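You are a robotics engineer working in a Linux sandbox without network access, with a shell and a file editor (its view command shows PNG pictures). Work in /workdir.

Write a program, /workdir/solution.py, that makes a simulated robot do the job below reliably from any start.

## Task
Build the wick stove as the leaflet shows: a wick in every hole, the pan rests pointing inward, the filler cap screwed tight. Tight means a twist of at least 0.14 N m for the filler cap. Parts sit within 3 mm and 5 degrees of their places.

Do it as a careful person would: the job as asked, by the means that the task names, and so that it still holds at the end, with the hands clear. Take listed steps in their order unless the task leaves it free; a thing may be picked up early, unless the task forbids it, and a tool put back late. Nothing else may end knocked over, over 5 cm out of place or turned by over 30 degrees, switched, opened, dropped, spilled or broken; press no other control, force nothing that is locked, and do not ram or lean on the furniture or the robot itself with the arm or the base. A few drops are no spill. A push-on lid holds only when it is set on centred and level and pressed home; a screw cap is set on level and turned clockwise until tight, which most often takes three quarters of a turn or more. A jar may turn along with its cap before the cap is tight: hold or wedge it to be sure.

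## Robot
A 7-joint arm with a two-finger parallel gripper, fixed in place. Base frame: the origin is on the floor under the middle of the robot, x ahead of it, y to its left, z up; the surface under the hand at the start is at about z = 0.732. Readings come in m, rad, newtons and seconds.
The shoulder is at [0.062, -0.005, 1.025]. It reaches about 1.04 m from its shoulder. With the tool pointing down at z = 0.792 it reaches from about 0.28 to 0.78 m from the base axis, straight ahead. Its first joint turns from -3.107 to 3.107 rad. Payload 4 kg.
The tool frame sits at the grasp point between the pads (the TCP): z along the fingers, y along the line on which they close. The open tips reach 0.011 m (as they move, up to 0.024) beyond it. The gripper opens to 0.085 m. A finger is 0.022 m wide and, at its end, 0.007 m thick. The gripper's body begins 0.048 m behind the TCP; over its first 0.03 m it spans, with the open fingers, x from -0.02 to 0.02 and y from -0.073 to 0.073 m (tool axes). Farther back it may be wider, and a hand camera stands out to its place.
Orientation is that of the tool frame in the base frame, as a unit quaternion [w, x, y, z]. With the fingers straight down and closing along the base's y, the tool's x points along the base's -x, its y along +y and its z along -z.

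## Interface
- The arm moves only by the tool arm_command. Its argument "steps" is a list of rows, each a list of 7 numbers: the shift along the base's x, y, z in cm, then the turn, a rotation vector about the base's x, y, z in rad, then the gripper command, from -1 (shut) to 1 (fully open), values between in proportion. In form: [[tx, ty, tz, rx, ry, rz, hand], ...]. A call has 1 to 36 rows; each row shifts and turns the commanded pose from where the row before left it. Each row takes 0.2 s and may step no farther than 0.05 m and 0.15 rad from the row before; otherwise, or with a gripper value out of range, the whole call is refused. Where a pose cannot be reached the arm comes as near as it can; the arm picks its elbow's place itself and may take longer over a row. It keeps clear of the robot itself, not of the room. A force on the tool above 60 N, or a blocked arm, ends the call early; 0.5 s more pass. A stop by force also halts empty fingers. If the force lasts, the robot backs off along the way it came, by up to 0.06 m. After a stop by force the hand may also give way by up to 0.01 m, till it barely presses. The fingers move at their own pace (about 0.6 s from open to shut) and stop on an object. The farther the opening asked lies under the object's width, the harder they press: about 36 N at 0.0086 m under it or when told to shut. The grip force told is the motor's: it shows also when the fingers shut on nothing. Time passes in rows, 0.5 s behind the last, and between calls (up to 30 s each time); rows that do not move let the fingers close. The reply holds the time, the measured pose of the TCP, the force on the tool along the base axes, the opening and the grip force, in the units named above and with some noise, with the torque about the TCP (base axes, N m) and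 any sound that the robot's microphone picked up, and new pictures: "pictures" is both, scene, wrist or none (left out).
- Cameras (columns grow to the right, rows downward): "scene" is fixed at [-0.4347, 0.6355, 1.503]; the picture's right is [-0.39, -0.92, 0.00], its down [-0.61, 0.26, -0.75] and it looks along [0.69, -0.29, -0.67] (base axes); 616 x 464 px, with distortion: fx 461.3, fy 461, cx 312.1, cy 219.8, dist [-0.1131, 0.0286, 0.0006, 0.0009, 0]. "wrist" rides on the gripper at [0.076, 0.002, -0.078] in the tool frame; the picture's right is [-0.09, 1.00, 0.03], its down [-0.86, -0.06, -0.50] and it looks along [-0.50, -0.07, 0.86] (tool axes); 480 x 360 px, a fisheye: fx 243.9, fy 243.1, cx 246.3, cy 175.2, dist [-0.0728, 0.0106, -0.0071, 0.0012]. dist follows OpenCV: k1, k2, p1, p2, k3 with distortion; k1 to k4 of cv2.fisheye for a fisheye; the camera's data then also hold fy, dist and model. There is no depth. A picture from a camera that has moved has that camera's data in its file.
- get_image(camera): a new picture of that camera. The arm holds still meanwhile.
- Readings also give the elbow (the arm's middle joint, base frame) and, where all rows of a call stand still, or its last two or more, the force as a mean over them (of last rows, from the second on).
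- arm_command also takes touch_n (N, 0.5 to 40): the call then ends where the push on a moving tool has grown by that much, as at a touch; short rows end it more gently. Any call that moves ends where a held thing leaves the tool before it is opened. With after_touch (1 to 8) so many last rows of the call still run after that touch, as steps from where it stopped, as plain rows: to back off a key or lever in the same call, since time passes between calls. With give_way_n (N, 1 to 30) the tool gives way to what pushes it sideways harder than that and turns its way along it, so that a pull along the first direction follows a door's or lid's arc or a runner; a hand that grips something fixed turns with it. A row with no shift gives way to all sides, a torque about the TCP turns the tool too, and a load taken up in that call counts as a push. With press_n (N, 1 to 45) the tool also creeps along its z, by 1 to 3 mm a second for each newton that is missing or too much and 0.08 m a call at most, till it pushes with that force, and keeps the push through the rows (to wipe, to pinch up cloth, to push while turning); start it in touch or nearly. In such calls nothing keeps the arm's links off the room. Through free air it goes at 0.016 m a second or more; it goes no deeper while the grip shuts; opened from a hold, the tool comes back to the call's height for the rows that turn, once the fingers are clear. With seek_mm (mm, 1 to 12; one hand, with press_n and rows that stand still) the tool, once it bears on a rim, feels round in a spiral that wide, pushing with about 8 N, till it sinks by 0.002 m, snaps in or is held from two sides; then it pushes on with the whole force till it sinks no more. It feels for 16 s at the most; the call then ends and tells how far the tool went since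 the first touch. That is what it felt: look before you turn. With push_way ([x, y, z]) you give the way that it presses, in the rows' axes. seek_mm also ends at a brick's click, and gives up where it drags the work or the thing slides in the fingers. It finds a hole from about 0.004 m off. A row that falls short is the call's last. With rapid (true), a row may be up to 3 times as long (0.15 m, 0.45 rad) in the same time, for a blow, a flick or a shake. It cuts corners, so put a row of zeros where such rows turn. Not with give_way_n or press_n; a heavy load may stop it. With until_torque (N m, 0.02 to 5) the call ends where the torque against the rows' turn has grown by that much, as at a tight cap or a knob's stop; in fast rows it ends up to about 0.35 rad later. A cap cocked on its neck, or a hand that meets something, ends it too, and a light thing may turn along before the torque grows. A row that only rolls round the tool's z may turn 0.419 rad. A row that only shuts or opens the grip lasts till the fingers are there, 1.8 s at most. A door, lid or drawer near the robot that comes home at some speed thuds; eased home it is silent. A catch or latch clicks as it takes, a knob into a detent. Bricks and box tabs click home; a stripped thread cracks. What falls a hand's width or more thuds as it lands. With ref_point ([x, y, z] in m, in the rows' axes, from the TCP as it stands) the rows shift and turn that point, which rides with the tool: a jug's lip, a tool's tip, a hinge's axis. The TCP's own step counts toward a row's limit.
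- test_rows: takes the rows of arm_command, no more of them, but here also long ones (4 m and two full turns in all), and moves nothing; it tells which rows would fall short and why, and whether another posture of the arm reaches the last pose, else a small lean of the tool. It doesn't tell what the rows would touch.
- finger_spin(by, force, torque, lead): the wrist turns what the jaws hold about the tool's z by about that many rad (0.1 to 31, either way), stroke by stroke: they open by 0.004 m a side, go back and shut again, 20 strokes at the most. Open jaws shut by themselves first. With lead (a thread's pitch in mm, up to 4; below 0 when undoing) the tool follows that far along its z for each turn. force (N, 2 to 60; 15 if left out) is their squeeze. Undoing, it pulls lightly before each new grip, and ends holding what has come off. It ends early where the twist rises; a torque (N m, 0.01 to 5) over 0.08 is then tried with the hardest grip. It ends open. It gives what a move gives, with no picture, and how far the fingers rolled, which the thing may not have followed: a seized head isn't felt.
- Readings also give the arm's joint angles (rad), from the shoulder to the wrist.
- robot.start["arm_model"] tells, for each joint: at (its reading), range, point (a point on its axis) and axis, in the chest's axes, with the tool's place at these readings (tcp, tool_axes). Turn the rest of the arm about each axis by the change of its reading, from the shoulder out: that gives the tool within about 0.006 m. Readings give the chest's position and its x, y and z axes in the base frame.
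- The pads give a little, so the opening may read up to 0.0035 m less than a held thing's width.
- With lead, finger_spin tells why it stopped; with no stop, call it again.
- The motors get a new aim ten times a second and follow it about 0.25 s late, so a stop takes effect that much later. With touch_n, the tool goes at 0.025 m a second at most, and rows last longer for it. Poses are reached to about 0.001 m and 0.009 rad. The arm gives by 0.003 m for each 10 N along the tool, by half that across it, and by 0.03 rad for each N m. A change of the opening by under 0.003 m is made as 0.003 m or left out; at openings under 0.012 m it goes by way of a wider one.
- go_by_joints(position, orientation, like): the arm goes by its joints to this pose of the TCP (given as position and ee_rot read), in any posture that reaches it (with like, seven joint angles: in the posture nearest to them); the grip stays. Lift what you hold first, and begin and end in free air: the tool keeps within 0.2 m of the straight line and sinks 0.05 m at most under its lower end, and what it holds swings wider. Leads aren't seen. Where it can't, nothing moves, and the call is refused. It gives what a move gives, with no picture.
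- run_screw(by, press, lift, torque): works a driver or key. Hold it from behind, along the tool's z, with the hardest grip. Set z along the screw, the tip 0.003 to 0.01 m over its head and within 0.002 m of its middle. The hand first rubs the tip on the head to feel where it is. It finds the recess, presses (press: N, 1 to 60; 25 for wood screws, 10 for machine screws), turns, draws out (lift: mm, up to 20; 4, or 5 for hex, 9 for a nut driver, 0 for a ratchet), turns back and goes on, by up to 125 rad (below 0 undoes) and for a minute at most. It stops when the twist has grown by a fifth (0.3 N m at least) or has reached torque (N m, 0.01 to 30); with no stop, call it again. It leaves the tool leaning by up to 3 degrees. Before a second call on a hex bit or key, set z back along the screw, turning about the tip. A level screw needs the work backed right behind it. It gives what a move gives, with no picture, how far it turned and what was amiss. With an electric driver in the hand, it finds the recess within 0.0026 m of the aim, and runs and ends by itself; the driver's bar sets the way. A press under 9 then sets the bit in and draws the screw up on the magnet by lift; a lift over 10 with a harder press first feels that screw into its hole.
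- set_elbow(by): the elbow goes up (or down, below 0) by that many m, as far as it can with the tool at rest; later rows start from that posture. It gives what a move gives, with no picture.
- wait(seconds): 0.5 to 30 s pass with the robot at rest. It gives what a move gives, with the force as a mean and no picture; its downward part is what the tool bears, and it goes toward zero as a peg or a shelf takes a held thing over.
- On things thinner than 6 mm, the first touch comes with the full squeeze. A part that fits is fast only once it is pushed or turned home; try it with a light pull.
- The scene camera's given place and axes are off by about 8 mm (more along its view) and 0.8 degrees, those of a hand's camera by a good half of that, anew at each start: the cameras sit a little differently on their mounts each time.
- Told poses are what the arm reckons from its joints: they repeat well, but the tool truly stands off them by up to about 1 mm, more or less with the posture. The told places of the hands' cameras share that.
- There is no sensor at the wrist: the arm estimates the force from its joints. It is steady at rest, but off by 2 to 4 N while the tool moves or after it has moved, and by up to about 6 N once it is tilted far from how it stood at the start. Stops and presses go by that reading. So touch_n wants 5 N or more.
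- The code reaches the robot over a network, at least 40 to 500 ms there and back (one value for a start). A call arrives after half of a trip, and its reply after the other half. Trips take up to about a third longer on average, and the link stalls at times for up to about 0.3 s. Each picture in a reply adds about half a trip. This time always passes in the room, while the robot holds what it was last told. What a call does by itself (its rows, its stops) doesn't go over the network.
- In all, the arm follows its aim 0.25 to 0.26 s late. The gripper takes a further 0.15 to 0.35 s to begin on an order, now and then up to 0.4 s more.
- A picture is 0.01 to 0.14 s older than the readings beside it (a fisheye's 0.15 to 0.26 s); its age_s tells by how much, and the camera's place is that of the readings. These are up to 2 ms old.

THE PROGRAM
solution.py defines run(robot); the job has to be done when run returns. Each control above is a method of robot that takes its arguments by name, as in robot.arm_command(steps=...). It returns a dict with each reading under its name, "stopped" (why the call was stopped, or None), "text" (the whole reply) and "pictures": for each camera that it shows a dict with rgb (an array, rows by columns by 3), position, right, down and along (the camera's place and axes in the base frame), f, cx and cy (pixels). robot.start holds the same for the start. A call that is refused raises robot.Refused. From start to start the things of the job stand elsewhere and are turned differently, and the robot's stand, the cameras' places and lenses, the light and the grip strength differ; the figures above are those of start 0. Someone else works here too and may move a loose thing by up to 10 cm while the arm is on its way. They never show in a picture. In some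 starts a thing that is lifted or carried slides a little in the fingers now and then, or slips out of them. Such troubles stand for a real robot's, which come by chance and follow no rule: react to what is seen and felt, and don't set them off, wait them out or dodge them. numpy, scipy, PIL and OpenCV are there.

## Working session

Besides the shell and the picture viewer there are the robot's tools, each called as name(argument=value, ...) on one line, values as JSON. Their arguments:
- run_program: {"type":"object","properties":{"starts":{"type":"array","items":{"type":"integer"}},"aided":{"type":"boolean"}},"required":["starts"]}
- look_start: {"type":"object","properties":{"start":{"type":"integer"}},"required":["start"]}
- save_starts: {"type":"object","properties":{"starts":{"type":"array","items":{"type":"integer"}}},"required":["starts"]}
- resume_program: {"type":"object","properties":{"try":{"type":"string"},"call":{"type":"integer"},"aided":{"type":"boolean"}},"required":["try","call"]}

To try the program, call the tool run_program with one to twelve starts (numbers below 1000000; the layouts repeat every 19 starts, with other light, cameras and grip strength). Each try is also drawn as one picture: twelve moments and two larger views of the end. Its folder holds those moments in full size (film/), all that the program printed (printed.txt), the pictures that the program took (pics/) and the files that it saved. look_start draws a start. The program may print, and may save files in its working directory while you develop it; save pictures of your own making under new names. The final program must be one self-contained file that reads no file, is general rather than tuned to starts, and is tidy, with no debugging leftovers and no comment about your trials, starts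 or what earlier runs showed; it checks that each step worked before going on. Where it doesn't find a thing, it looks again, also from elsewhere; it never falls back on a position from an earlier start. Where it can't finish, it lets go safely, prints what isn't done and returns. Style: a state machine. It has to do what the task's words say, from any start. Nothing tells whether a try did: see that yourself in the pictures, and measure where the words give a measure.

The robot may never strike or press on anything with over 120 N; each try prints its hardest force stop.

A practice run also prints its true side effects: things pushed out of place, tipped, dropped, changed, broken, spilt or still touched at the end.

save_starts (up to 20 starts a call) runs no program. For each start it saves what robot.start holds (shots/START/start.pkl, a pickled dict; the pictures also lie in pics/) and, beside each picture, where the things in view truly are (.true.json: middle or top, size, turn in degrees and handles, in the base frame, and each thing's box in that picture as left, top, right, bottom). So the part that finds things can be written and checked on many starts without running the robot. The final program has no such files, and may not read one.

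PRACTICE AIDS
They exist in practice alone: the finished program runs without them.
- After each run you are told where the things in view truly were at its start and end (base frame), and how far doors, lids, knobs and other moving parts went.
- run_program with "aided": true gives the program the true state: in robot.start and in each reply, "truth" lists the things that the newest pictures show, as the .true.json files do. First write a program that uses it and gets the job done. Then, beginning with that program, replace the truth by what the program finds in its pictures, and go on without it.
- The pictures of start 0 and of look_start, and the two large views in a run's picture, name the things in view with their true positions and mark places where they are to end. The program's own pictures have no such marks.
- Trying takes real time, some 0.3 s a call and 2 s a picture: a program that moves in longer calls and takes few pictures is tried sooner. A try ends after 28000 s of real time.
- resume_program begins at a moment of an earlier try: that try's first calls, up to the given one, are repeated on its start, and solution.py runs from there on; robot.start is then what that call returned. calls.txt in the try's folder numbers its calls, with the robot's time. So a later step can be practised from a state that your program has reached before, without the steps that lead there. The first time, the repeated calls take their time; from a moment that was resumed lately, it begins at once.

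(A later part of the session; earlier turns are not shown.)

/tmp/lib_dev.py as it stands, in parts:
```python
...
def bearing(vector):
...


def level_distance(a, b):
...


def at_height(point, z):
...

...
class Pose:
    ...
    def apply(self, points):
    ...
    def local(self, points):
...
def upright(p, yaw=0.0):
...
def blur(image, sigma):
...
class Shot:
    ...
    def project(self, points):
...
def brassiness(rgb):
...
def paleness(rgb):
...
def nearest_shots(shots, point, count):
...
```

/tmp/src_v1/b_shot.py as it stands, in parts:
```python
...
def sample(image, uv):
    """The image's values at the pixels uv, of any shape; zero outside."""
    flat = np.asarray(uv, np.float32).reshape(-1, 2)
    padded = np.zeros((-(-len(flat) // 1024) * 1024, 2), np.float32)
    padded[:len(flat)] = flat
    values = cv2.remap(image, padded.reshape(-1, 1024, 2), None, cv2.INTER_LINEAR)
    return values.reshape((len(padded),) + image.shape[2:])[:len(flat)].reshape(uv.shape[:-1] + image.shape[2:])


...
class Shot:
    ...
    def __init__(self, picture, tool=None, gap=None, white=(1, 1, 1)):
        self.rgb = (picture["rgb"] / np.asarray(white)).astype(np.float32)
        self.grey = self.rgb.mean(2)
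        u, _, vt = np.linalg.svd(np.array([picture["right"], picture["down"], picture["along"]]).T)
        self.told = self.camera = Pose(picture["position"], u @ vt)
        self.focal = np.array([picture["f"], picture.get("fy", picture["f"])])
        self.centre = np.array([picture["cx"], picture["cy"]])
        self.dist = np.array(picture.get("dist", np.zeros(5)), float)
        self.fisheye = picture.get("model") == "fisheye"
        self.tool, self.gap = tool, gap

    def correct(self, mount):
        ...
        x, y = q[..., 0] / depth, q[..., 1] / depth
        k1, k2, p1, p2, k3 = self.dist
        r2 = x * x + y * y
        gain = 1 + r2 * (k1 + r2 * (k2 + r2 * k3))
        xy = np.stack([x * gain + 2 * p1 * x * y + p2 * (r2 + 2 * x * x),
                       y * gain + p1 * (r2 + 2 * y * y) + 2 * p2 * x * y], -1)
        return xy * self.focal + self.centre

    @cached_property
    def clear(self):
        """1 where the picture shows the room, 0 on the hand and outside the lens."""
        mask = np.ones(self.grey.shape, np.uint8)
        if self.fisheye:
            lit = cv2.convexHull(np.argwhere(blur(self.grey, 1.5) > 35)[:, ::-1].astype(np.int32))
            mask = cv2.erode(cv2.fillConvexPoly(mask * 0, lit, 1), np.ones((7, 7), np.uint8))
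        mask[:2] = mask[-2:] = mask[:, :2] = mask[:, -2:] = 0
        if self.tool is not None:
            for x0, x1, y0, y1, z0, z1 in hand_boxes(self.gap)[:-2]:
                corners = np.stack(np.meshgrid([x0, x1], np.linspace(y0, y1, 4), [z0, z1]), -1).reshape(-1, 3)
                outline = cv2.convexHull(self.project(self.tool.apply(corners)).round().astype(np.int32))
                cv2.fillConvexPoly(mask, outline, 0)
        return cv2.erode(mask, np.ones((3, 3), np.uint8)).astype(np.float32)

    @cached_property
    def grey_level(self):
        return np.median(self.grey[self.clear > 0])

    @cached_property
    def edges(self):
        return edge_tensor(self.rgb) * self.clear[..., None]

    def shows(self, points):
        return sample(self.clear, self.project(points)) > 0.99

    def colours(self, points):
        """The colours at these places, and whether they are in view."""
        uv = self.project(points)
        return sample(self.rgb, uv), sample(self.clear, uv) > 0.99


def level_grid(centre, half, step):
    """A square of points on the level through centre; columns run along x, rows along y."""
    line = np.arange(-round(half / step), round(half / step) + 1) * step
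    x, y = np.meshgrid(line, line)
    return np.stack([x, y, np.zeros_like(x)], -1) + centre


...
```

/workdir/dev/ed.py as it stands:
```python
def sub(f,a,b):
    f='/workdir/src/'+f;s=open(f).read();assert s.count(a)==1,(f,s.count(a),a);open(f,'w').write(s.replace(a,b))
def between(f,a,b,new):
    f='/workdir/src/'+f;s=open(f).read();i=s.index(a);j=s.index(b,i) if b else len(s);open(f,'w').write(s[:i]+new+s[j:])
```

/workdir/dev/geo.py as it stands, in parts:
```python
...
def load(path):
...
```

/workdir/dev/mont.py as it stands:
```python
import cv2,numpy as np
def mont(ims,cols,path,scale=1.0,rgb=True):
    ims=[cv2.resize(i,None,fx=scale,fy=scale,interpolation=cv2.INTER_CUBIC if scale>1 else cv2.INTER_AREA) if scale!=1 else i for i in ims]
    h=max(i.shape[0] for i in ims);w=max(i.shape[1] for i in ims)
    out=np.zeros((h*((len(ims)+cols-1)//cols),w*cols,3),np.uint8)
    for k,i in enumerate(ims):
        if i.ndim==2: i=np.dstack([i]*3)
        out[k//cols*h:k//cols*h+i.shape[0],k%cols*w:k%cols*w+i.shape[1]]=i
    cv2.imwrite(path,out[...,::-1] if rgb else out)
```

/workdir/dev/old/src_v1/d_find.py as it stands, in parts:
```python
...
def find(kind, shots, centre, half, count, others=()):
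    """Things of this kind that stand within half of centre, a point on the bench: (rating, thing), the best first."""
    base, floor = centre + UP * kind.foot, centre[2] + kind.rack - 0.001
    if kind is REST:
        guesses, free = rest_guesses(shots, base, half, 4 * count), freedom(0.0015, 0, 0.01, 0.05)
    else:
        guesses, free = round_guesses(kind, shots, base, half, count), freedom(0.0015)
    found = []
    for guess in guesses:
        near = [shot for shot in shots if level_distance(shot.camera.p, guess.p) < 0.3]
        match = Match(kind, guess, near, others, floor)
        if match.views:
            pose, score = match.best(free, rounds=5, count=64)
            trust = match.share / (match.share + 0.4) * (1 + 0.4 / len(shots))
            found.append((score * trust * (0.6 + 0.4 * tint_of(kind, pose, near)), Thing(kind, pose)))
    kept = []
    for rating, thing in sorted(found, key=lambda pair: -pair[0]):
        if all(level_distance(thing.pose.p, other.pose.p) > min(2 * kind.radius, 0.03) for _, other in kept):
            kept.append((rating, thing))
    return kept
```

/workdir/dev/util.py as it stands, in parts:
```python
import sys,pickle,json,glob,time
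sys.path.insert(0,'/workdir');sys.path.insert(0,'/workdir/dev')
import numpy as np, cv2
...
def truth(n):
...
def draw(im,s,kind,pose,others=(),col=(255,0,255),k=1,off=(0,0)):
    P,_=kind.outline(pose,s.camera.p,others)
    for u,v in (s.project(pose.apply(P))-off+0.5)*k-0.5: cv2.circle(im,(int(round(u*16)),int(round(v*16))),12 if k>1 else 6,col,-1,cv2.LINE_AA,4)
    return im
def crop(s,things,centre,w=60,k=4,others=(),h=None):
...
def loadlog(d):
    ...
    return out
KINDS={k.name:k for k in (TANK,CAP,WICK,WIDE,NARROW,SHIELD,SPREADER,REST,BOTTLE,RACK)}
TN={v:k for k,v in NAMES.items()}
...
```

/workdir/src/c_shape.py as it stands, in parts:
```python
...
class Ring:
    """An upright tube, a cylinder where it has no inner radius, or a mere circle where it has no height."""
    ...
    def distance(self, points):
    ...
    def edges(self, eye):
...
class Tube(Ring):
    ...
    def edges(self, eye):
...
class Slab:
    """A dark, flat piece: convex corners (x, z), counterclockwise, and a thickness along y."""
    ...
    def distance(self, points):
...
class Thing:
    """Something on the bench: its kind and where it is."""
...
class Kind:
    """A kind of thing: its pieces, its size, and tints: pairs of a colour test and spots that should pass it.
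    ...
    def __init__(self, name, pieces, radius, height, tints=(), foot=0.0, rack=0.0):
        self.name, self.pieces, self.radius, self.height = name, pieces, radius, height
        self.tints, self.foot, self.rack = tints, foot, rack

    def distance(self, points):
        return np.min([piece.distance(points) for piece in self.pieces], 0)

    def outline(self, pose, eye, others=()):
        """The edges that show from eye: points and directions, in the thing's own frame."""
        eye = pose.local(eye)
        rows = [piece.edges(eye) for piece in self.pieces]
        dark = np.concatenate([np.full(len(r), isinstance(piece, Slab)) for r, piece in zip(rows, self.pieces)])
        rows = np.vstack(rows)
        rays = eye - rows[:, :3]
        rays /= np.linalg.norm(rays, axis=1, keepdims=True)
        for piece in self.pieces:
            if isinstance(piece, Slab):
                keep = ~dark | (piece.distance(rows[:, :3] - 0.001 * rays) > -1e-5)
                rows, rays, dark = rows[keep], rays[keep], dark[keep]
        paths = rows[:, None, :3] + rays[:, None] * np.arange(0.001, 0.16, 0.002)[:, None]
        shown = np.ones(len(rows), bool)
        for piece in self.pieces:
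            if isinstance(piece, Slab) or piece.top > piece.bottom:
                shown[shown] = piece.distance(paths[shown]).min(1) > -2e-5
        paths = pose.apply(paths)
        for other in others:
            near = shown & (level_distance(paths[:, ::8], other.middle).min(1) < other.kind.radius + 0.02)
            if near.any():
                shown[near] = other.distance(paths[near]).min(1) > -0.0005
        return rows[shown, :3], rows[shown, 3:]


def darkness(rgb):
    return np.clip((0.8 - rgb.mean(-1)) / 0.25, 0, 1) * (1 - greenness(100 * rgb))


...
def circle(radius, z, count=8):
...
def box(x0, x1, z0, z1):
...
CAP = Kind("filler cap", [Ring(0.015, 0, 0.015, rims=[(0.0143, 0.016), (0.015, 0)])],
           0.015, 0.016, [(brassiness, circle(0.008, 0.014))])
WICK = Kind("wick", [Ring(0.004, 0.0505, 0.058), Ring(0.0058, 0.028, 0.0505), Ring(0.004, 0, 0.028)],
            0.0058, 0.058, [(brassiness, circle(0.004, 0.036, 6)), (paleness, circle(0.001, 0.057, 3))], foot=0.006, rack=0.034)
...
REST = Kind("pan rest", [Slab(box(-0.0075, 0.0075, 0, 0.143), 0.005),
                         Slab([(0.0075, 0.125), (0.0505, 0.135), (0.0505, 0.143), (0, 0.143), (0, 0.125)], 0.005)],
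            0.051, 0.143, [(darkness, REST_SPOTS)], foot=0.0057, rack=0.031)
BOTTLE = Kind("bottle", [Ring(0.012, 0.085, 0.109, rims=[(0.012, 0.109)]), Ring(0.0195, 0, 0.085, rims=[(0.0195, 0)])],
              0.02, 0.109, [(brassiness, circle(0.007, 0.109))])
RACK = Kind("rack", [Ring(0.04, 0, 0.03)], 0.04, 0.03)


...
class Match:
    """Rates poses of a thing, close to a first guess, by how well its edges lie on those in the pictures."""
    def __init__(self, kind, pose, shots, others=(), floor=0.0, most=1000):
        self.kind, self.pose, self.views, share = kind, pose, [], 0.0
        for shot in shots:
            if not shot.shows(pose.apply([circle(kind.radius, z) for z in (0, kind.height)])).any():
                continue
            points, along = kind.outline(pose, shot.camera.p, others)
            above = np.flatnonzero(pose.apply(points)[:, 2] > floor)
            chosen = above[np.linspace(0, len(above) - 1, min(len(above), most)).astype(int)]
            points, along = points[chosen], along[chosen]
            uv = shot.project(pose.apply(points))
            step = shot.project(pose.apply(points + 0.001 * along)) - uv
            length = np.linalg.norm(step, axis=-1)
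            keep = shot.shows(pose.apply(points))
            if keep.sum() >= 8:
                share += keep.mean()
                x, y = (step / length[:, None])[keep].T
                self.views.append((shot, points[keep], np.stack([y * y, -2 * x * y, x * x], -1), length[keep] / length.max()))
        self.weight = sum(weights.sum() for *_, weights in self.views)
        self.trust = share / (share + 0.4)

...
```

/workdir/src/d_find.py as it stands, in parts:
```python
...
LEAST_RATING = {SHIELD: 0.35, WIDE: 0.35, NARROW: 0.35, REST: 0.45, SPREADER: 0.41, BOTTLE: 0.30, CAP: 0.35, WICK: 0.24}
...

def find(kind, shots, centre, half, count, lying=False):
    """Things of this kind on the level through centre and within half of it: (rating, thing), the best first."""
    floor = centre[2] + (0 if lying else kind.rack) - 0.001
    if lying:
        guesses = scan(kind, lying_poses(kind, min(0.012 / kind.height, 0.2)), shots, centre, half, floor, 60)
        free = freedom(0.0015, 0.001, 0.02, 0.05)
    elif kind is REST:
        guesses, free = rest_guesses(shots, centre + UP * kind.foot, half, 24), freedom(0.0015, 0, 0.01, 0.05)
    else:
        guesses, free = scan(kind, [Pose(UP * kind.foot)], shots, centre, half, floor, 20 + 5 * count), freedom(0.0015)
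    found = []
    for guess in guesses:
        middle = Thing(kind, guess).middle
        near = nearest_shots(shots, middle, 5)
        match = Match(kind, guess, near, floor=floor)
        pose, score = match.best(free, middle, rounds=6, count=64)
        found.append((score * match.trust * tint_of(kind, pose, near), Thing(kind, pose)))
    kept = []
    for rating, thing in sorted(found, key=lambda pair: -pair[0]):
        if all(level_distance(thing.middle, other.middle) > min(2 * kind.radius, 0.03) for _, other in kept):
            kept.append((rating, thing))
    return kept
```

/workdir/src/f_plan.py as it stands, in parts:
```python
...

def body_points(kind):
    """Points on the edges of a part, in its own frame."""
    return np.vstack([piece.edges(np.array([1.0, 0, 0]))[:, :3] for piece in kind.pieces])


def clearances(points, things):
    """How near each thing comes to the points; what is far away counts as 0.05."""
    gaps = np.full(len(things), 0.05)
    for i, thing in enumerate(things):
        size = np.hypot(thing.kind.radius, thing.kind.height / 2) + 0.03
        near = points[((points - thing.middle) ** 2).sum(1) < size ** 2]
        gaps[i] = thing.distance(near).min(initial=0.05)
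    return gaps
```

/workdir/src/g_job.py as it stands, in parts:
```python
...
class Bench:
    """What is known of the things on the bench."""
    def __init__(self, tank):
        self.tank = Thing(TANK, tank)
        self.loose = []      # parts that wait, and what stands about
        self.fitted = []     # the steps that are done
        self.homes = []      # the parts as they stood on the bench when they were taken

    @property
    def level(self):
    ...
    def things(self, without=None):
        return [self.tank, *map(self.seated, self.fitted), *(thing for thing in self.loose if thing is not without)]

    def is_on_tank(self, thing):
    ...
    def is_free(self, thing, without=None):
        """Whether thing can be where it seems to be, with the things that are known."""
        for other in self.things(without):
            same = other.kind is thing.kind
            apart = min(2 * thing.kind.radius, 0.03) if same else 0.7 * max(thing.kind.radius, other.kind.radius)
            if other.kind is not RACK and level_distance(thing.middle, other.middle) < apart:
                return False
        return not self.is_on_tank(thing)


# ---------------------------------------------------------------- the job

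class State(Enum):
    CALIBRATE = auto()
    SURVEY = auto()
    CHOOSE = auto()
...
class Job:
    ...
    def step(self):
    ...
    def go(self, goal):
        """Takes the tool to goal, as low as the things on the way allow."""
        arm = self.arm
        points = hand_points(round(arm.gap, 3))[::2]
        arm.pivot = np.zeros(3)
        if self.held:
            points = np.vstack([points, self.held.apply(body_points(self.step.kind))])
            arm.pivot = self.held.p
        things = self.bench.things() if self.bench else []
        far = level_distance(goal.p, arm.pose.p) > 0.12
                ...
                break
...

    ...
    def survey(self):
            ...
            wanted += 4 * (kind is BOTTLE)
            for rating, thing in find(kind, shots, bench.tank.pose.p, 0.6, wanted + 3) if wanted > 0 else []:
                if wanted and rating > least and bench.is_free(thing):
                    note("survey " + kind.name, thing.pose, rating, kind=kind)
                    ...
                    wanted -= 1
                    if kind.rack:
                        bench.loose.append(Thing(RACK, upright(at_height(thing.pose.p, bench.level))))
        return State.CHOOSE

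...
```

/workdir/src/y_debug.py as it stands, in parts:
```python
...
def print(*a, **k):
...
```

```bash
cd /workdir && cp -r src dev/old/src_v3 && cat > /tmp/e.py <<'E'
import sys;sys.path.insert(0,'/workdir/dev')
from ed import *
sub('c_shape.py','''RACK = Kind("rack", [Ring(0.04, 0, 0.03)], 0.04, 0.03)
''','''RACKS = {WICK: Kind("wick block", [Slab(box(-0.08, 0.08, 0, WICK.rack), 0.08)], 0.09, WICK.rack),
         REST: Kind("slotted block", [Slab(box(-0.08, 0.08, 0, REST.rack), 0.09)], 0.092, REST.rack)}
''')
sub('d_find.py','def find(kind, shots, centre, half, count, lying=False):','def find(kind, shots, centre, half, count, others=(), lying=False):')
sub('d_find.py','match = Match(kind, guess, near, floor=floor)\n        pose, score','match = Match(kind, guess, near, others, floor)\n        pose, score')
sub('g_job.py','''        self.homes = []      # the parts as they stood on the bench when they were taken
''','''        self.homes = []      # the parts as they stood on the bench when they were taken
        self.racks = {}      # for a kind of part, the block that it waits in
''')
sub('g_job.py','''        return [self.tank, *map(self.seated, self.fitted), *(thing for thing in self.loose if thing is not without)]
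''','''        loose = [thing for thing in self.loose if thing is not without]
        return [self.tank, *map(self.seated, self.fitted), *self.racks.values(), *loose]
''')
sub('g_job.py','''            if other.kind is not RACK and level_distance''','''            if other.kind is not RACKS.get(thing.kind) and level_distance''')
sub('g_job.py','''        return not self.is_on_tank(thing)
''','''        return not self.is_on_tank(thing)

    def place_rack(self, kind):
        """Puts the block under the parts of this kind, which stand in rows along it."""
        feet = np.array([thing.pose.p for thing in self.loose if thing.kind is kind])
        along = np.linalg.svd(feet - feet.mean(0))[2][0]
        self.racks[kind] = Thing(RACKS[kind], upright(at_height(feet.mean(0), self.level), bearing(along)))
''')
sub('g_job.py','''            for rating, thing in find(kind, shots, bench.tank.pose.p, 0.6, wanted + 3) if wanted > 0 else []:
''','''            for rating, thing in find(kind, shots, bench.tank.pose.p, 0.6, wanted + 3, bench.things()) if wanted > 0 else []:
''')
sub('g_job.py','''                    if kind.rack:
                        bench.loose.append(Thing(RACK, upright(at_height(thing.pose.p, bench.level))))
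''','''            if kind.rack and not wanted and all(step.kind is not kind for step in bench.fitted):
                bench.place_rack(kind)
''')
E
python3 /tmp/e.py && sed -i 's/REST,BOTTLE,RACK)}/REST,BOTTLE,*RACKS.values())};KINDS["rack"]=Kind("rack",[Ring(0.04,0,0.03)],0.04,0.03)/' dev/util.py
cat > dev/t40.py <<'E'
# offline survey on logged shots: ratings of true and false finds, with occluders
from util import *
for d in sys.argv[1:]:
    L=loadlog(d);sh=[s for s in L if s.tag.startswith('overlook')][:12]
    T=truth(int(d.split('start')[1])%19);bench=Bench(sh[-1].things[0].pose);o=d[5:];t0=time.time()
    for k in LEAST_RATING:
        n={WICK:8,REST:3,BOTTLE:4}.get(k,1)
        F=[(r,t) for r,t in find(k,sh,bench.tank.pose.p,0.6,n+3,bench.things()) if bench.is_free(t)]
        if TN.get(k) in T:
            ok=[min(level_distance(t.pose.apply([0.0215*(k is REST),0,k.height/2]),np.array(u['centre'])) for u in T[TN[k]])<0.004 for r,t in F]
            g=[r for (r,t),x in zip(F,ok) if x];b=[r for (r,t),x in zip(F,ok) if not x]
            o+=f" {k.name[:3]} {min(g,default=0):.2f}/{max(b,default=0):.2f}"+("" if len(g)==n else f" ONLY{len(g)}")
        else: o+=f" {k.name[:3]} "+",".join(f"{r:.2f}" for r,t in F[:n+1])
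        bench.loose+=[t for r,t in F[:n] if r>LEAST_RATING[k]-0.05*(k is CAP)]
        if k.rack: bench.place_rack(k)
    pickle.dump({k.name:(t.pose.p,t.pose.R) for k,t in bench.racks.items()},open(d+'/racks.pkl','wb'))
    print(o,round(time.time()-t0),flush=True)
E
export OMP_NUM_THREADS=1; (python3 dev/t40.py runs/014_start{0,1,11,12,15,16} runs/013_start{22,31,34} > /tmp/a.txt 2>&1 &  python3 dev/t40.py runs/014_start{2,3,4,5,7,9} runs/013_start{40,42,44} > /tmp/b.txt 2>&1; wait); cat /tmp/a.txt /tmp/b.txt
```

```text
Traceback (most recent call last):
  File "/workdir/dev/t40.py", line 8, in <module>
    F=[(r,t) for r,t in find(k,sh,bench.tank.pose.p,0.6,n+3,bench.things()) if bench.is_free(t)]
                        ~~~~^^^^^^^^^^^^^^^^^^^^^^^^^^^^^^^^^^^^^^^^^^^^^^^
  File "/tmp/lib_dev.py", line 671, in find
    match = Match(kind, guess, near, others, floor)
  File "/tmp/lib_dev.py", line 538, in __init__
    keep = shot.shows(pose.apply(points))
  File "/tmp/lib_dev.py", line 230, in shows
    return sample(self.clear, self.project(points)) > 0.99
           ~~~~~~^^^^^^^^^^^^^^^^^^^^^^^^^^^^^^^^^^
  File "/tmp/lib_dev.py", line 154, in sample
    values = cv2.remap(image, padded.reshape(-1, 1024, 2), None, cv2.INTER_LINEAR)
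cv2.error: OpenCV(4.12.0) /io/opencv/modules/imgproc/src/imgwarp.cpp:1703: error: (-215:Assertion failed) !_map1.empty() in function 'remap'

Traceback (most recent call last):
  File "/workdir/dev/t40.py", line 8, in <module>
    F=[(r,t) for r,t in find(k,sh,bench.tank.pose.p,0.6,n+3,bench.things()) if bench.is_free(t)]
                        ~~~~^^^^^^^^^^^^^^^^^^^^^^^^^^^^^^^^^^^^^^^^^^^^^^^
  File "/tmp/lib_dev.py", line 671, in find
    match = Match(kind, guess, near, others, floor)
  File "/tmp/lib_dev.py", line 538, in __init__
    keep = shot.shows(pose.apply(points))
  File "/tmp/lib_dev.py", line 230, in shows
    return sample(self.clear, self.project(points)) > 0.99
           ~~~~~~^^^^^^^^^^^^^^^^^^^^^^^^^^^^^^^^^^
  File "/tmp/lib_dev.py", line 154, in sample
    values = cv2.remap(image, padded.reshape(-1, 1024, 2), None, cv2.INTER_LINEAR)
cv2.error: OpenCV(4.12.0) /io/opencv/modules/imgproc/src/imgwarp.cpp:1703: error: (-215:Assertion failed) !_map1.empty() in function 'remap'
```

```bash
cd /workdir && python3 - <<'E'
import sys;sys.path.insert(0,'/workdir/dev')
from ed import *
sub('b_shot.py','padded = np.zeros((-(-len(flat) // 1024) * 1024, 2), np.float32)','padded = np.zeros(((len(flat) // 1024 + 1) * 1024, 2), np.float32)')
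E
export OMP_NUM_THREADS=1; (python3 dev/t40.py runs/014_start{0,1,11,12,15,16} runs/013_start{22,31,34} > /tmp/a.txt 2>&1 &  python3 dev/t40.py runs/014_start{2,3,4,5,7,9} runs/013_start{40,42,44} > /tmp/b.txt 2>&1; wait); cat /tmp/a.txt /tmp/b.txt; python3 dev/t31.py; python3 -c "
import pickle
F=pickle.load(open('dev/fallen.pkl','rb'));print(F[0]);print([f for f in F if f[2]=='pan rest'][0])"
```

```text
014_start0 win 0.56/0.14 wid 0.54/0.23 nar 0.47/0.26 pan 0.61/0.27 fla 0.49/0.34 bot 0.44,0.41,0.38,0.17,0.15 fil 0.51,0.23 wic 0.35/0.23 35
014_start1 win 0.56/0.14 wid 0.56/0.22 nar 0.54/0.29 pan 0.60/0.27 fla 0.52/0.37 bot 0.46,0.43,0.40,0.22,0.19 fil 0.52,0.44 wic 0.35/0.18 35
014_start11 win 0.55/0.14 wid 0.58/0.27 nar 0.56/0.25 pan 0.61/0.28 fla 0.60/0.34 bot 0.42,0.38,0.35,0.17,0.16 fil 0.46,0.27 wic 0.30/0.18 39
014_start12 win 0.57/0.17 wid 0.61/0.24 nar 0.52/0.25 pan 0.60/0.22 fla 0.58/0.31 bot 0.39,0.38,0.37,0.19,0.18 fil 0.54,0.27 wic 0.38/0.18 33
014_start15 win 0.58/0.15 wid 0.58/0.26 nar 0.48/0.26 pan 0.51/0.32 ONLY2 fla 0.54/0.34 bot 0.45,0.45,0.44,0.17,0.15 fil 0.51,0.23 wic 0.35/0.19 35
014_start16 win 0.58/0.13 wid 0.56/0.22 nar 0.49/0.26 pan 0.61/0.22 fla 0.54/0.32 bot 0.43,0.42,0.42,0.23,0.18 fil 0.50,0.23 wic 0.32/0.19 34
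013_start22 win 0.56/0.14 wid 0.56/0.23 nar 0.48/0.25 pan 0.59/0.27 fla 0.55/0.34 bot 0.45,0.44,0.42,0.22,0.18 fil 0.48,0.34 wic 0.39/0.24 37
013_start31 win 0.59/0.18 wid 0.60/0.24 nar 0.51/0.26 pan 0.58/0.27 fla 0.50/0.32 bot 0.41,0.40,0.40,0.22,0.18 fil 0.55,0.39 wic 0.36/0.25 39
013_start34 win 0.59/0.12 wid 0.61/0.21 nar 0.52/0.25 pan 0.59/0.27 fla 0.58/0.34 bot 0.43,0.43,0.40,0.16,0.15 fil 0.52,0.33 wic 0.32/0.18 40
014_start2 win 0.50/0.15 wid 0.53/0.24 nar 0.43/0.27 pan 0.60/0.25 fla 0.57/0.35 bot 0.45,0.42,0.40,0.20,0.19 fil 0.57,0.23 wic 0.35/0.20 35
014_start3 win 0.53/0.15 wid 0.58/0.22 nar 0.49/0.26 pan 0.61/0.25 fla 0.55/0.35 bot 0.44,0.43,0.40,0.25,0.23 fil 0.55,0.34 wic 0.38/0.19 36
014_start4 win 0.57/0.14 wid 0.58/0.24 nar 0.53/0.27 pan 0.56/0.35 fla 0.56/0.31 bot 0.48,0.47,0.41,0.18,0.16 fil 0.44,0.23 wic 0.33/0.23 35
014_start5 win 0.58/0.12 wid 0.55/0.21 nar 0.47/0.26 pan 0.60/0.26 fla 0.48/0.32 bot 0.43,0.43,0.40,0.17,0.15 fil 0.48,0.22 wic 0.36/0.17 37
014_start7 win 0.63/0.15 wid 0.56/0.25 nar 0.50/0.24 pan 0.52/0.24 fla 0.52/0.30 bot 0.45,0.39,0.38,0.22,0.19 fil 0.50,0.21 wic 0.40/0.17 37
014_start9 win 0.56/0.15 wid 0.54/0.26 nar 0.41/0.28 pan 0.65/0.25 fla 0.47/0.36 bot 0.43,0.40,0.38,0.22,0.19 fil 0.53,0.23 wic 0.36/0.17 35
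013_start40 win 0.57/0.13 wid 0.55/0.21 nar 0.48/0.25 pan 0.63/0.27 fla 0.58/0.32 bot 0.47,0.45,0.40,0.20,0.17 fil 0.58,0.31 wic 0.35/0.17 36
013_start42 win 0.58/0.14 wid 0.57/0.23 nar 0.54/0.26 pan 0.55/0.39 fla 0.52/0.30 bot 0.50,0.46,0.43,0.19,0.18 fil 0.57,0.26 wic 0.38/0.32 37
013_start44 win 0.59/0.16 wid 0.52/0.22 nar 0.50/0.26 pan 0.65/0.42 fla 0.58/0.35 bot 0.50,0.41,0.39,0.18,0.17 fil 0.40,0.30 wic 0.34/0.17 36
124
('runs/014_start0', [53, 54, 55, 56, 57, 58, 59, 60, 61, 62, 63, 64], 'wick', {'name': 'stove wick', 'centre': [0.246, 0.457, 0.738], 'size': [0.012, 0.012, 0.058], 'yaw': 166.0, 'tilt': 90, 'foot_top_z': [0.731, 0.746]})
('runs/014_start0', [85, 86, 87, 88, 89, 90, 91, 92, 93, 94, 95, 96], 'pan rest', {'name': 'pan rest', 'centre': [0.518, 0.454, 0.735], 'size': [0.058, 0.005, 0.143], 'yaw': -14.0, 'tilt': 90, 'foot_top_z': [0.732, 0.737]})
```

```bash
cd /workdir && grep survey runs/014_start15/notes.txt | head -8; cat > /tmp/t.py <<'E'
import sys;sys.path.insert(0,'/workdir/dev')
from util import *
ims=[]
for d,k in (('runs/014_start15',REST),('runs/014_start1',CAP),('runs/013_start31',CAP),('runs/013_start42',WICK),('runs/013_start44',REST)):
    L=loadlog(d);sh=[s for s in L if s.tag.startswith('overlook')][:12];th=L[20].things
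    bench=Bench(th[0].pose);order=list(LEAST_RATING)
    bench.loose=[t for t in th if t.kind in order[:order.index(k)]]
    if k is not REST: bench.place_rack(REST)
    n={WICK:8,REST:3}.get(k,1)
    F=find(k,sh,bench.tank.pose.p,0.6,n+3,bench.things())
    print([(round(r,2),bench.is_free(t)) for r,t in F[:12]])
    F=[(r,t) for r,t in F if bench.is_free(t)]
    for r,t in F[n-1:n+1]:
        s=nearest_shots(sh,t.middle,5);print(len(s))
        im=crop(s[0],[(k,t.pose)],t.middle,w=70,k=2).copy();cv2.putText(im,f"{r:.2f}",(2,12),0,0.5,(255,0,0),1);ims.append(im)
mont(ims,5,'/tmp/m.png')
E
python3 /tmp/t.py
```

```text
filler cap: survey wind shield s19 c43 0.58 err 0.2 -0.3 -0.2 tilt 0.0/0
filler cap: survey wide sleeve s19 c43 0.58 err -0.2 -0.6 -0.2 tilt 0.0/0
filler cap: survey narrow sleeve s19 c43 0.48 err 0.6 2.0 0.3 tilt 0.0/0
filler cap: survey pan rest s19 c43 0.55 err 0.6 0.2 -0.1 tilt 1.6/2 yaw 0.1
filler cap: survey pan rest s19 c43 0.51 err 0.8 -0.1 0.1 tilt 1.2/2 yaw -1.0
filler cap: survey flame spreader s19 c43 0.54 err 0.9 -0.1 -0.2 tilt 0.0/0
filler cap: survey bottle s19 c43 0.45
filler cap: survey bottle s19 c43 0.45
[(0.55, True), (0.51, True), (0.32, True), (0.26, True), (0.25, True), (0.24, True), (0.24, True), (0.24, True), (0.21, True), (0.2, True), (0.19, True), (0.18, True)]
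3
2
[(0.52, True), (0.44, True), (0.26, False), (0.24, True), (0.2, True), (0.19, True), (0.19, True), (0.18, True), (0.17, True), (0.17, True), (0.17, True), (0.16, True)]
5
4
[(0.56, False), (0.55, True), (0.39, True), (0.26, True), (0.25, False), (0.23, True), (0.22, True), (0.2, True), (0.19, True), (0.19, True), (0.18, True), (0.18, True)]
5
2
[(0.44, True), (0.43, True), (0.43, True), (0.43, True), (0.41, True), (0.41, True), (0.4, True), (0.38, True), (0.32, True), (0.28, False), (0.25, False), (0.21, False)]
5
4
[(0.68, True), (0.66, True), (0.65, True), (0.42, True), (0.25, True), (0.21, True), (0.2, True), (0.2, True), (0.18, True), (0.18, True), (0.14, True), (0.12, True)]
5
1
```

View /tmp/m.png

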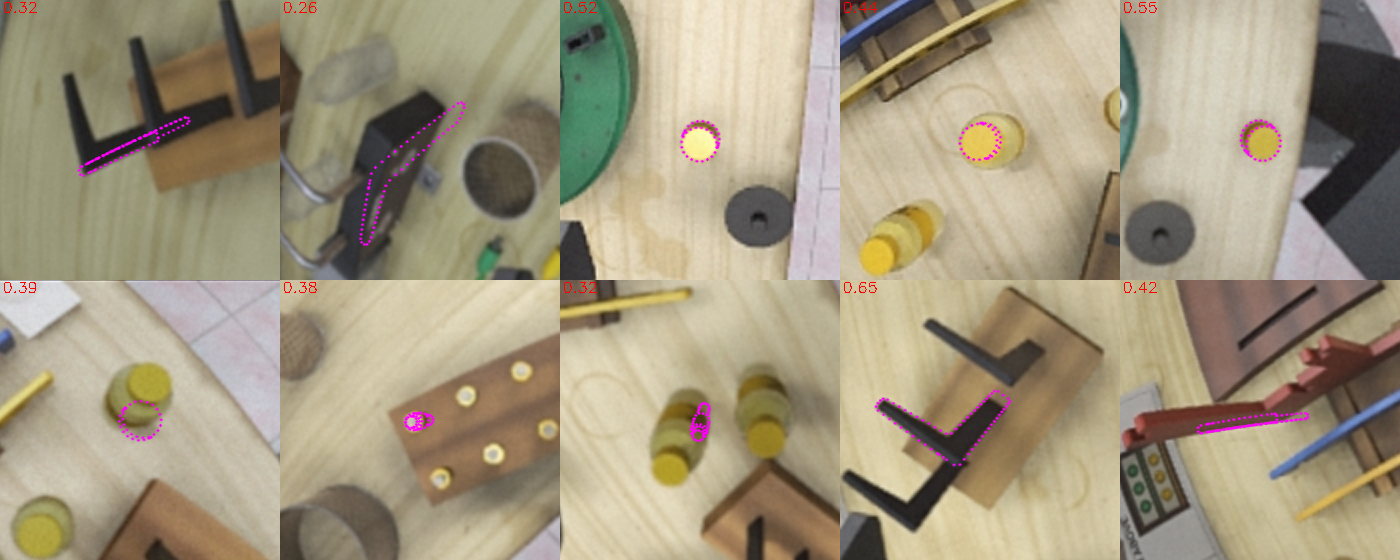

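View /tmp/w.png

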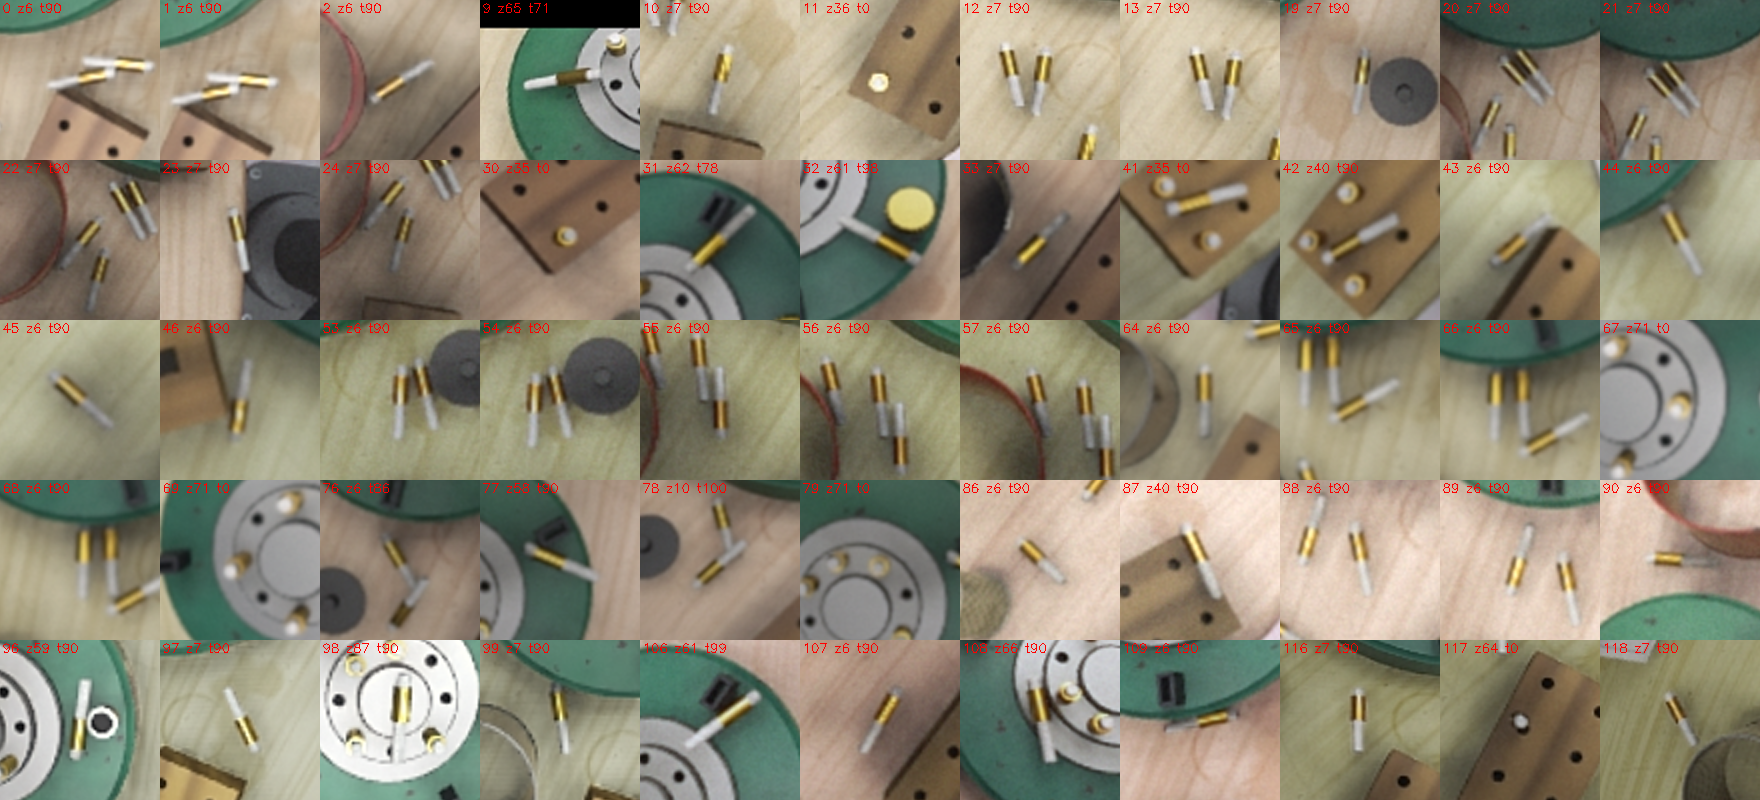

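View /tmp/o.png

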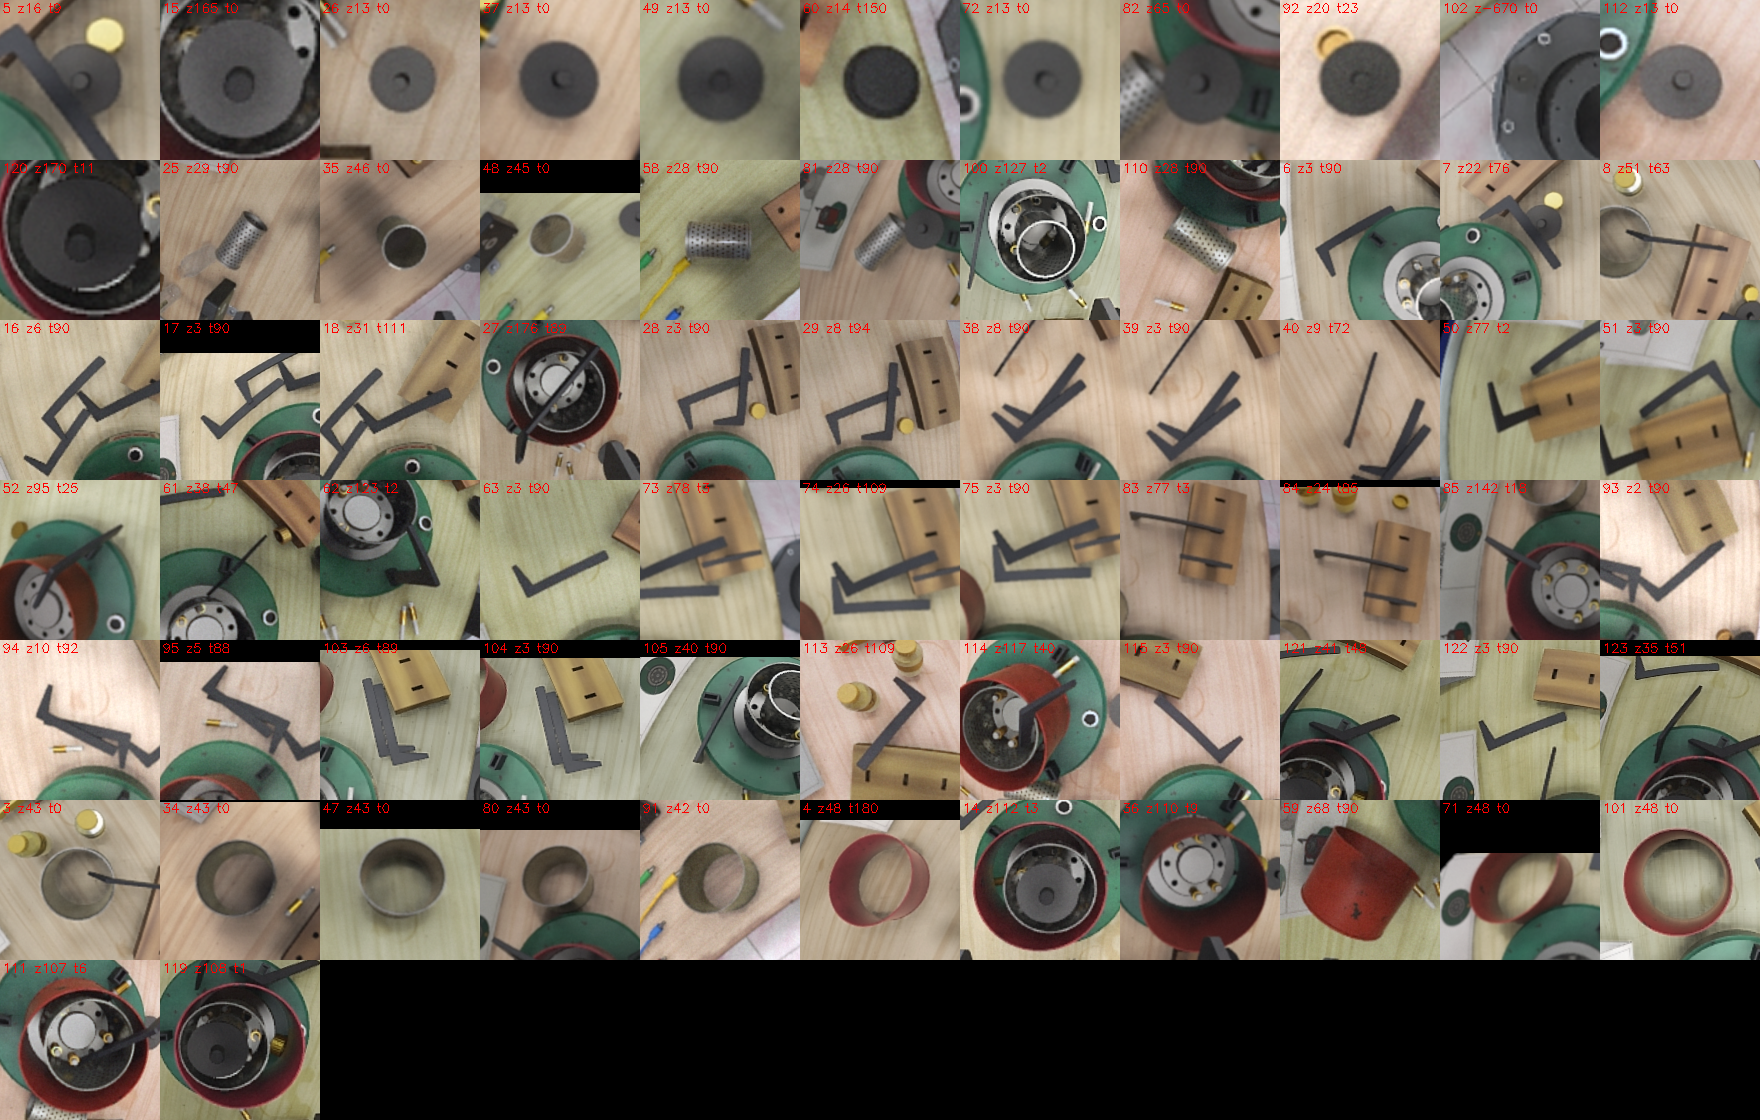

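```bash
cd /workdir && cat > /tmp/t.py <<'E'
import sys;sys.path.insert(0,'/workdir/dev')
from util import *
F=pickle.load(open('dev/fallen.pkl','rb'));ims=[];C={}
for i in (0,9,10,19,22,33,41,46,55,87,96,99,108,109):
    d,idx,n,t=F[i]
    if d not in C: C[d]=loadlog(d)
    sh=[C[d][j] for j in idx];c=np.array(t['centre']);s=nearest_shots(sh,c,3)[1%len(nearest_shots(sh,c,3))]
    u,v=s.project(c).round().astype(int);M=np.array([[2,0,-(u-32)*2],[0,2,-(v-32)*2]],float)
    rgb=blur(s.rgb,0.7)/s.grey_level
    y=np.log((np.minimum(rgb[...,0],rgb[...,1]*1.2)+0.03)/(rgb[...,2]+0.03))
    sat=1-rgb.min(-1)/(rgb.max(-1)+0.02)
    maps=[s.rgb]+[np.dstack([np.clip(m,0,1)*255]*3) for m in (brassiness(rgb),y/1.2,cv2.morphologyEx(y,cv2.MORPH_TOPHAT,np.ones((15,15),np.uint8))/0.5,paleness(rgb),1-sat/0.3)]
    ims.append([cv2.warpAffine(np.clip(m,0,255).astype(np.uint8),M,(128,128)) for m in maps])
mont([ims[i][j] for j in range(6) for i in range(len(ims))],len(ims),'/tmp/m.png')
E
python3 /tmp/t.py
```

```text
(no output)
```

View /tmp/m.png

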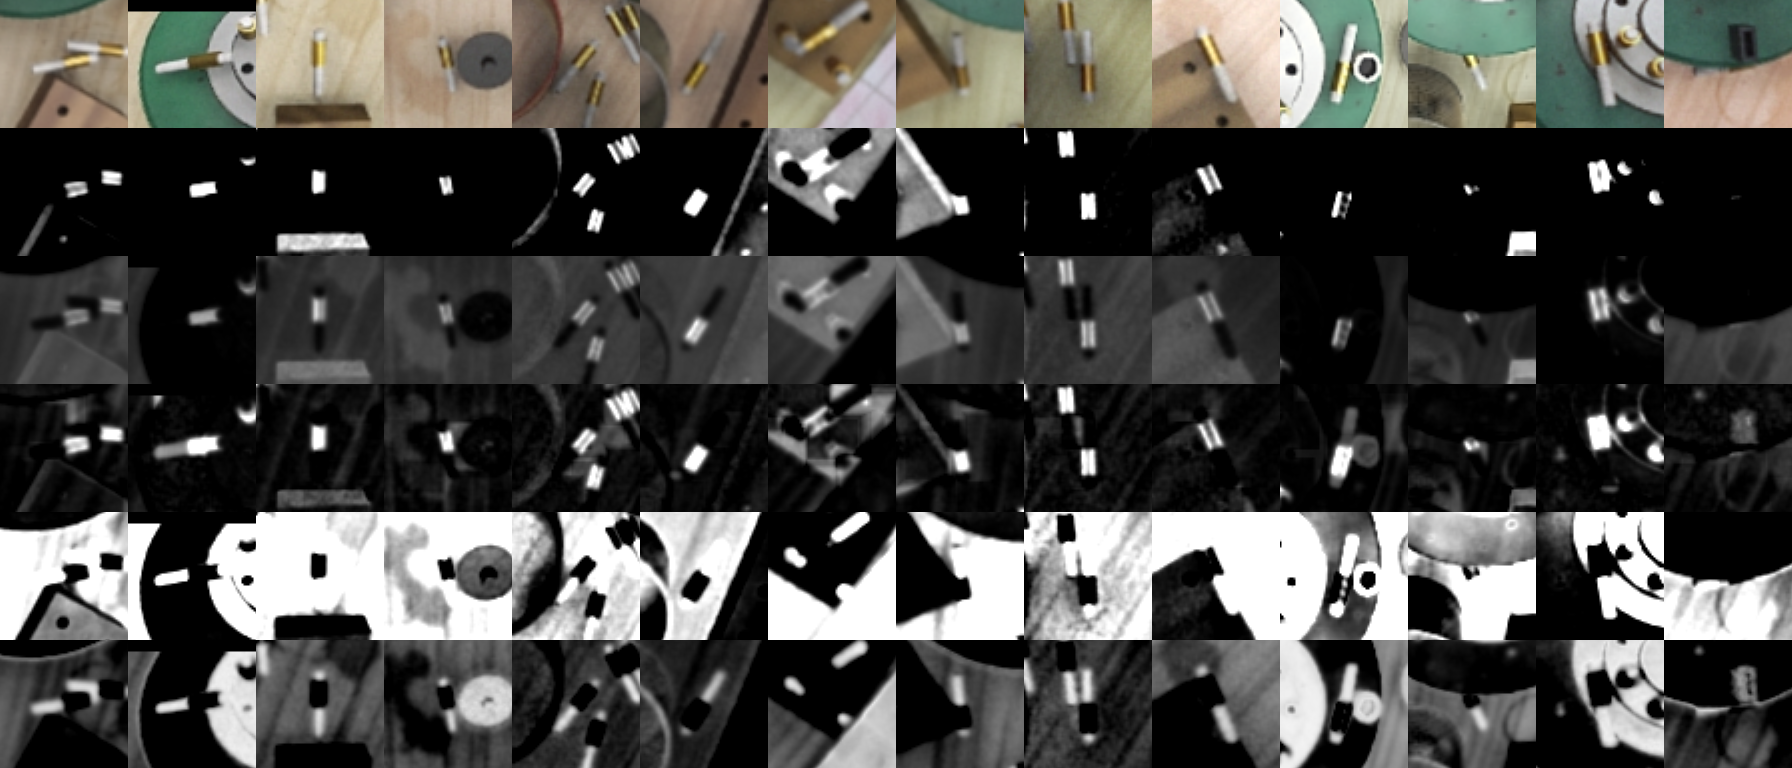

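```bash
cd /workdir && cat > /tmp/e.py <<'E'
import sys;sys.path.insert(0,'/workdir/dev')
from ed import *
sub('b_shot.py','''        self.tool, self.gap = tool, gap
''','''        self.tool, self.gap, self.maps = tool, gap, {}
''')
sub('b_shot.py','''    def shows(self, points):
''','''    def map(self, test):
        """The picture as a colour test rates it."""
        if test not in self.maps:
            self.maps[test] = blur(test(blur(self.rgb, 0.7) / self.grey_level), 1.0) * self.clear
        return self.maps[test]

    def shows(self, points):
''')
between('c_shape.py','    def outline(self','def darkness','''    @cached_property
    def points(self):
        """Points on its edges, in its own frame."""
        return np.unique(np.vstack([piece.edges(eye)[:, :3] for piece in self.pieces for eye in circle(1, 0, 3)]), axis=0)

    def outline(self, pose, eye):
        """The edges that the thing itself does not hide from eye: points and directions, in its own frame."""
        eye = pose.local(eye)
        rows = [piece.edges(eye) for piece in self.pieces]
        dark = np.concatenate([np.full(len(r), isinstance(piece, Slab)) for r, piece in zip(rows, self.pieces)])
        rows = np.vstack(rows)
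        shown = np.ones(len(rows), bool)
        behind = sight_lines(rows[:, :3], eye, np.array([-0.001]))[:, 0]
        paths = sight_lines(rows[:, :3], eye)
        for piece in self.pieces:
            if isinstance(piece, Slab):
                shown &= ~dark | (piece.distance(behind) > -1e-5)
            if isinstance(piece, Slab) or piece.top > piece.bottom:
                shown[shown] = piece.distance(paths[shown]).min(1) > -2e-5
        return rows[shown, :3], rows[shown, 3:]


def sight_lines(points, eye, distances=np.arange(0.001, 0.16, 0.002)):
    rays = eye - points
    return points[:, None] + (rays / np.linalg.norm(rays, axis=1, keepdims=True))[:, None] * distances[:, None]


def in_sight(points, eye, things):
    """Which of the points no thing hides from eye."""
    paths, shown = sight_lines(points, eye), np.ones(len(points), bool)
    for thing in things:
        near = shown & (np.linalg.norm(paths[:, ::8] - thing.middle, axis=-1).min(1) < thing.kind.size + 0.01)
        if near.any():
            shown[near] = thing.distance(paths[near]).min(1) > -0.0005
    return shown


''')
sub('c_shape.py','''        self.tints, self.foot, self.rack = tints, foot, rack
''','''        self.tints, self.foot, self.rack = tints, foot, rack
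        self.size = np.hypot(radius, height / 2)
''')
sub('c_shape.py','''            points, along = kind.outline(pose, shot.camera.p, others)
''','''            points, along = kind.outline(pose, shot.camera.p)
''')
sub('c_shape.py','''            keep = shot.shows(pose.apply(points))
''','''            keep = shot.shows(pose.apply(points)) & in_sight(pose.apply(points), shot.camera.p, others)
''')
between('f_plan.py','def body_points','def clearances','')
sub('f_plan.py','''        size = np.hypot(thing.kind.radius, thing.kind.height / 2) + 0.03
        near = points[((points - thing.middle) ** 2).sum(1) < size ** 2]
''','''        near = points[((points - thing.middle) ** 2).sum(1) < (thing.kind.size + 0.03) ** 2]
''')
sub('g_job.py','body_points(self.step.kind)','self.step.kind.points')
E
python3 /tmp/e.py; sed -i 's/P,_=kind.outline(pose,s.camera.p,others)/P,_=kind.outline(pose,s.camera.p);P=P[in_sight(pose.apply(P),s.camera.p,others)]/' dev/util.py; cd dev; python3 -c "
from util import *
print({k.name:len(k.points) for k in KINDS.values()})
import pickle;s=pickle.load(open('../shots/0/start.pkl','rb'));print(s['arm_model'])"
```

```text
{'tank': 759, 'filler cap': 59, 'wick': 156, 'wide sleeve': 766, 'narrow sleeve': 549, 'wind shield': 764, 'flame spreader': 208, 'pan rest': 156, 'bottle': 170, 'wick block': 160, 'slotted block': 156, 'rack': 154}
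{'at': [0.32585, 0.47735, -0.37402, 1.298, 0.17157, 1.39679, 2.45062], 'range': [[-3.05433, 3.05433], [-2.19911, 2.19911], [-3.05433, 3.05433], [0.03491, 2.53073], [-3.05433, 3.05433], [-2.04204, 2.04204], [-3.05433, 3.05433]], 'point': [[0.06, 0.0, -0.1284], [0.0617, -0.0051, 0.0], [0.1553, 0.0198, 0.1869], [0.2431, 0.0557, 0.3748], [0.3974, 0.1915, 0.3399], [0.4777, 0.2582, 0.3216], [0.4777, 0.2583, 0.1542]], 'axis': [[0.0, 0.0, 1.0], [-0.3201, 0.9474, 0.0], [-0.4353, -0.1471, -0.8882], [-0.6054, 0.778, 0.1679], [-0.759, -0.6278, 0.1726], [-0.6374, 0.7705, -0.0003], [-0.0007, -0.0001, 1.0]], 'slides': [False, False, False, False, False, False, False], 'tcp': [0.4778, 0.2583, 0.0121], 'tool_axes': [[-1.0, -0.0001, -0.0007], [-0.0001, 1.0, 0.0001], [0.0007, 0.0001, -1.0]]}
```

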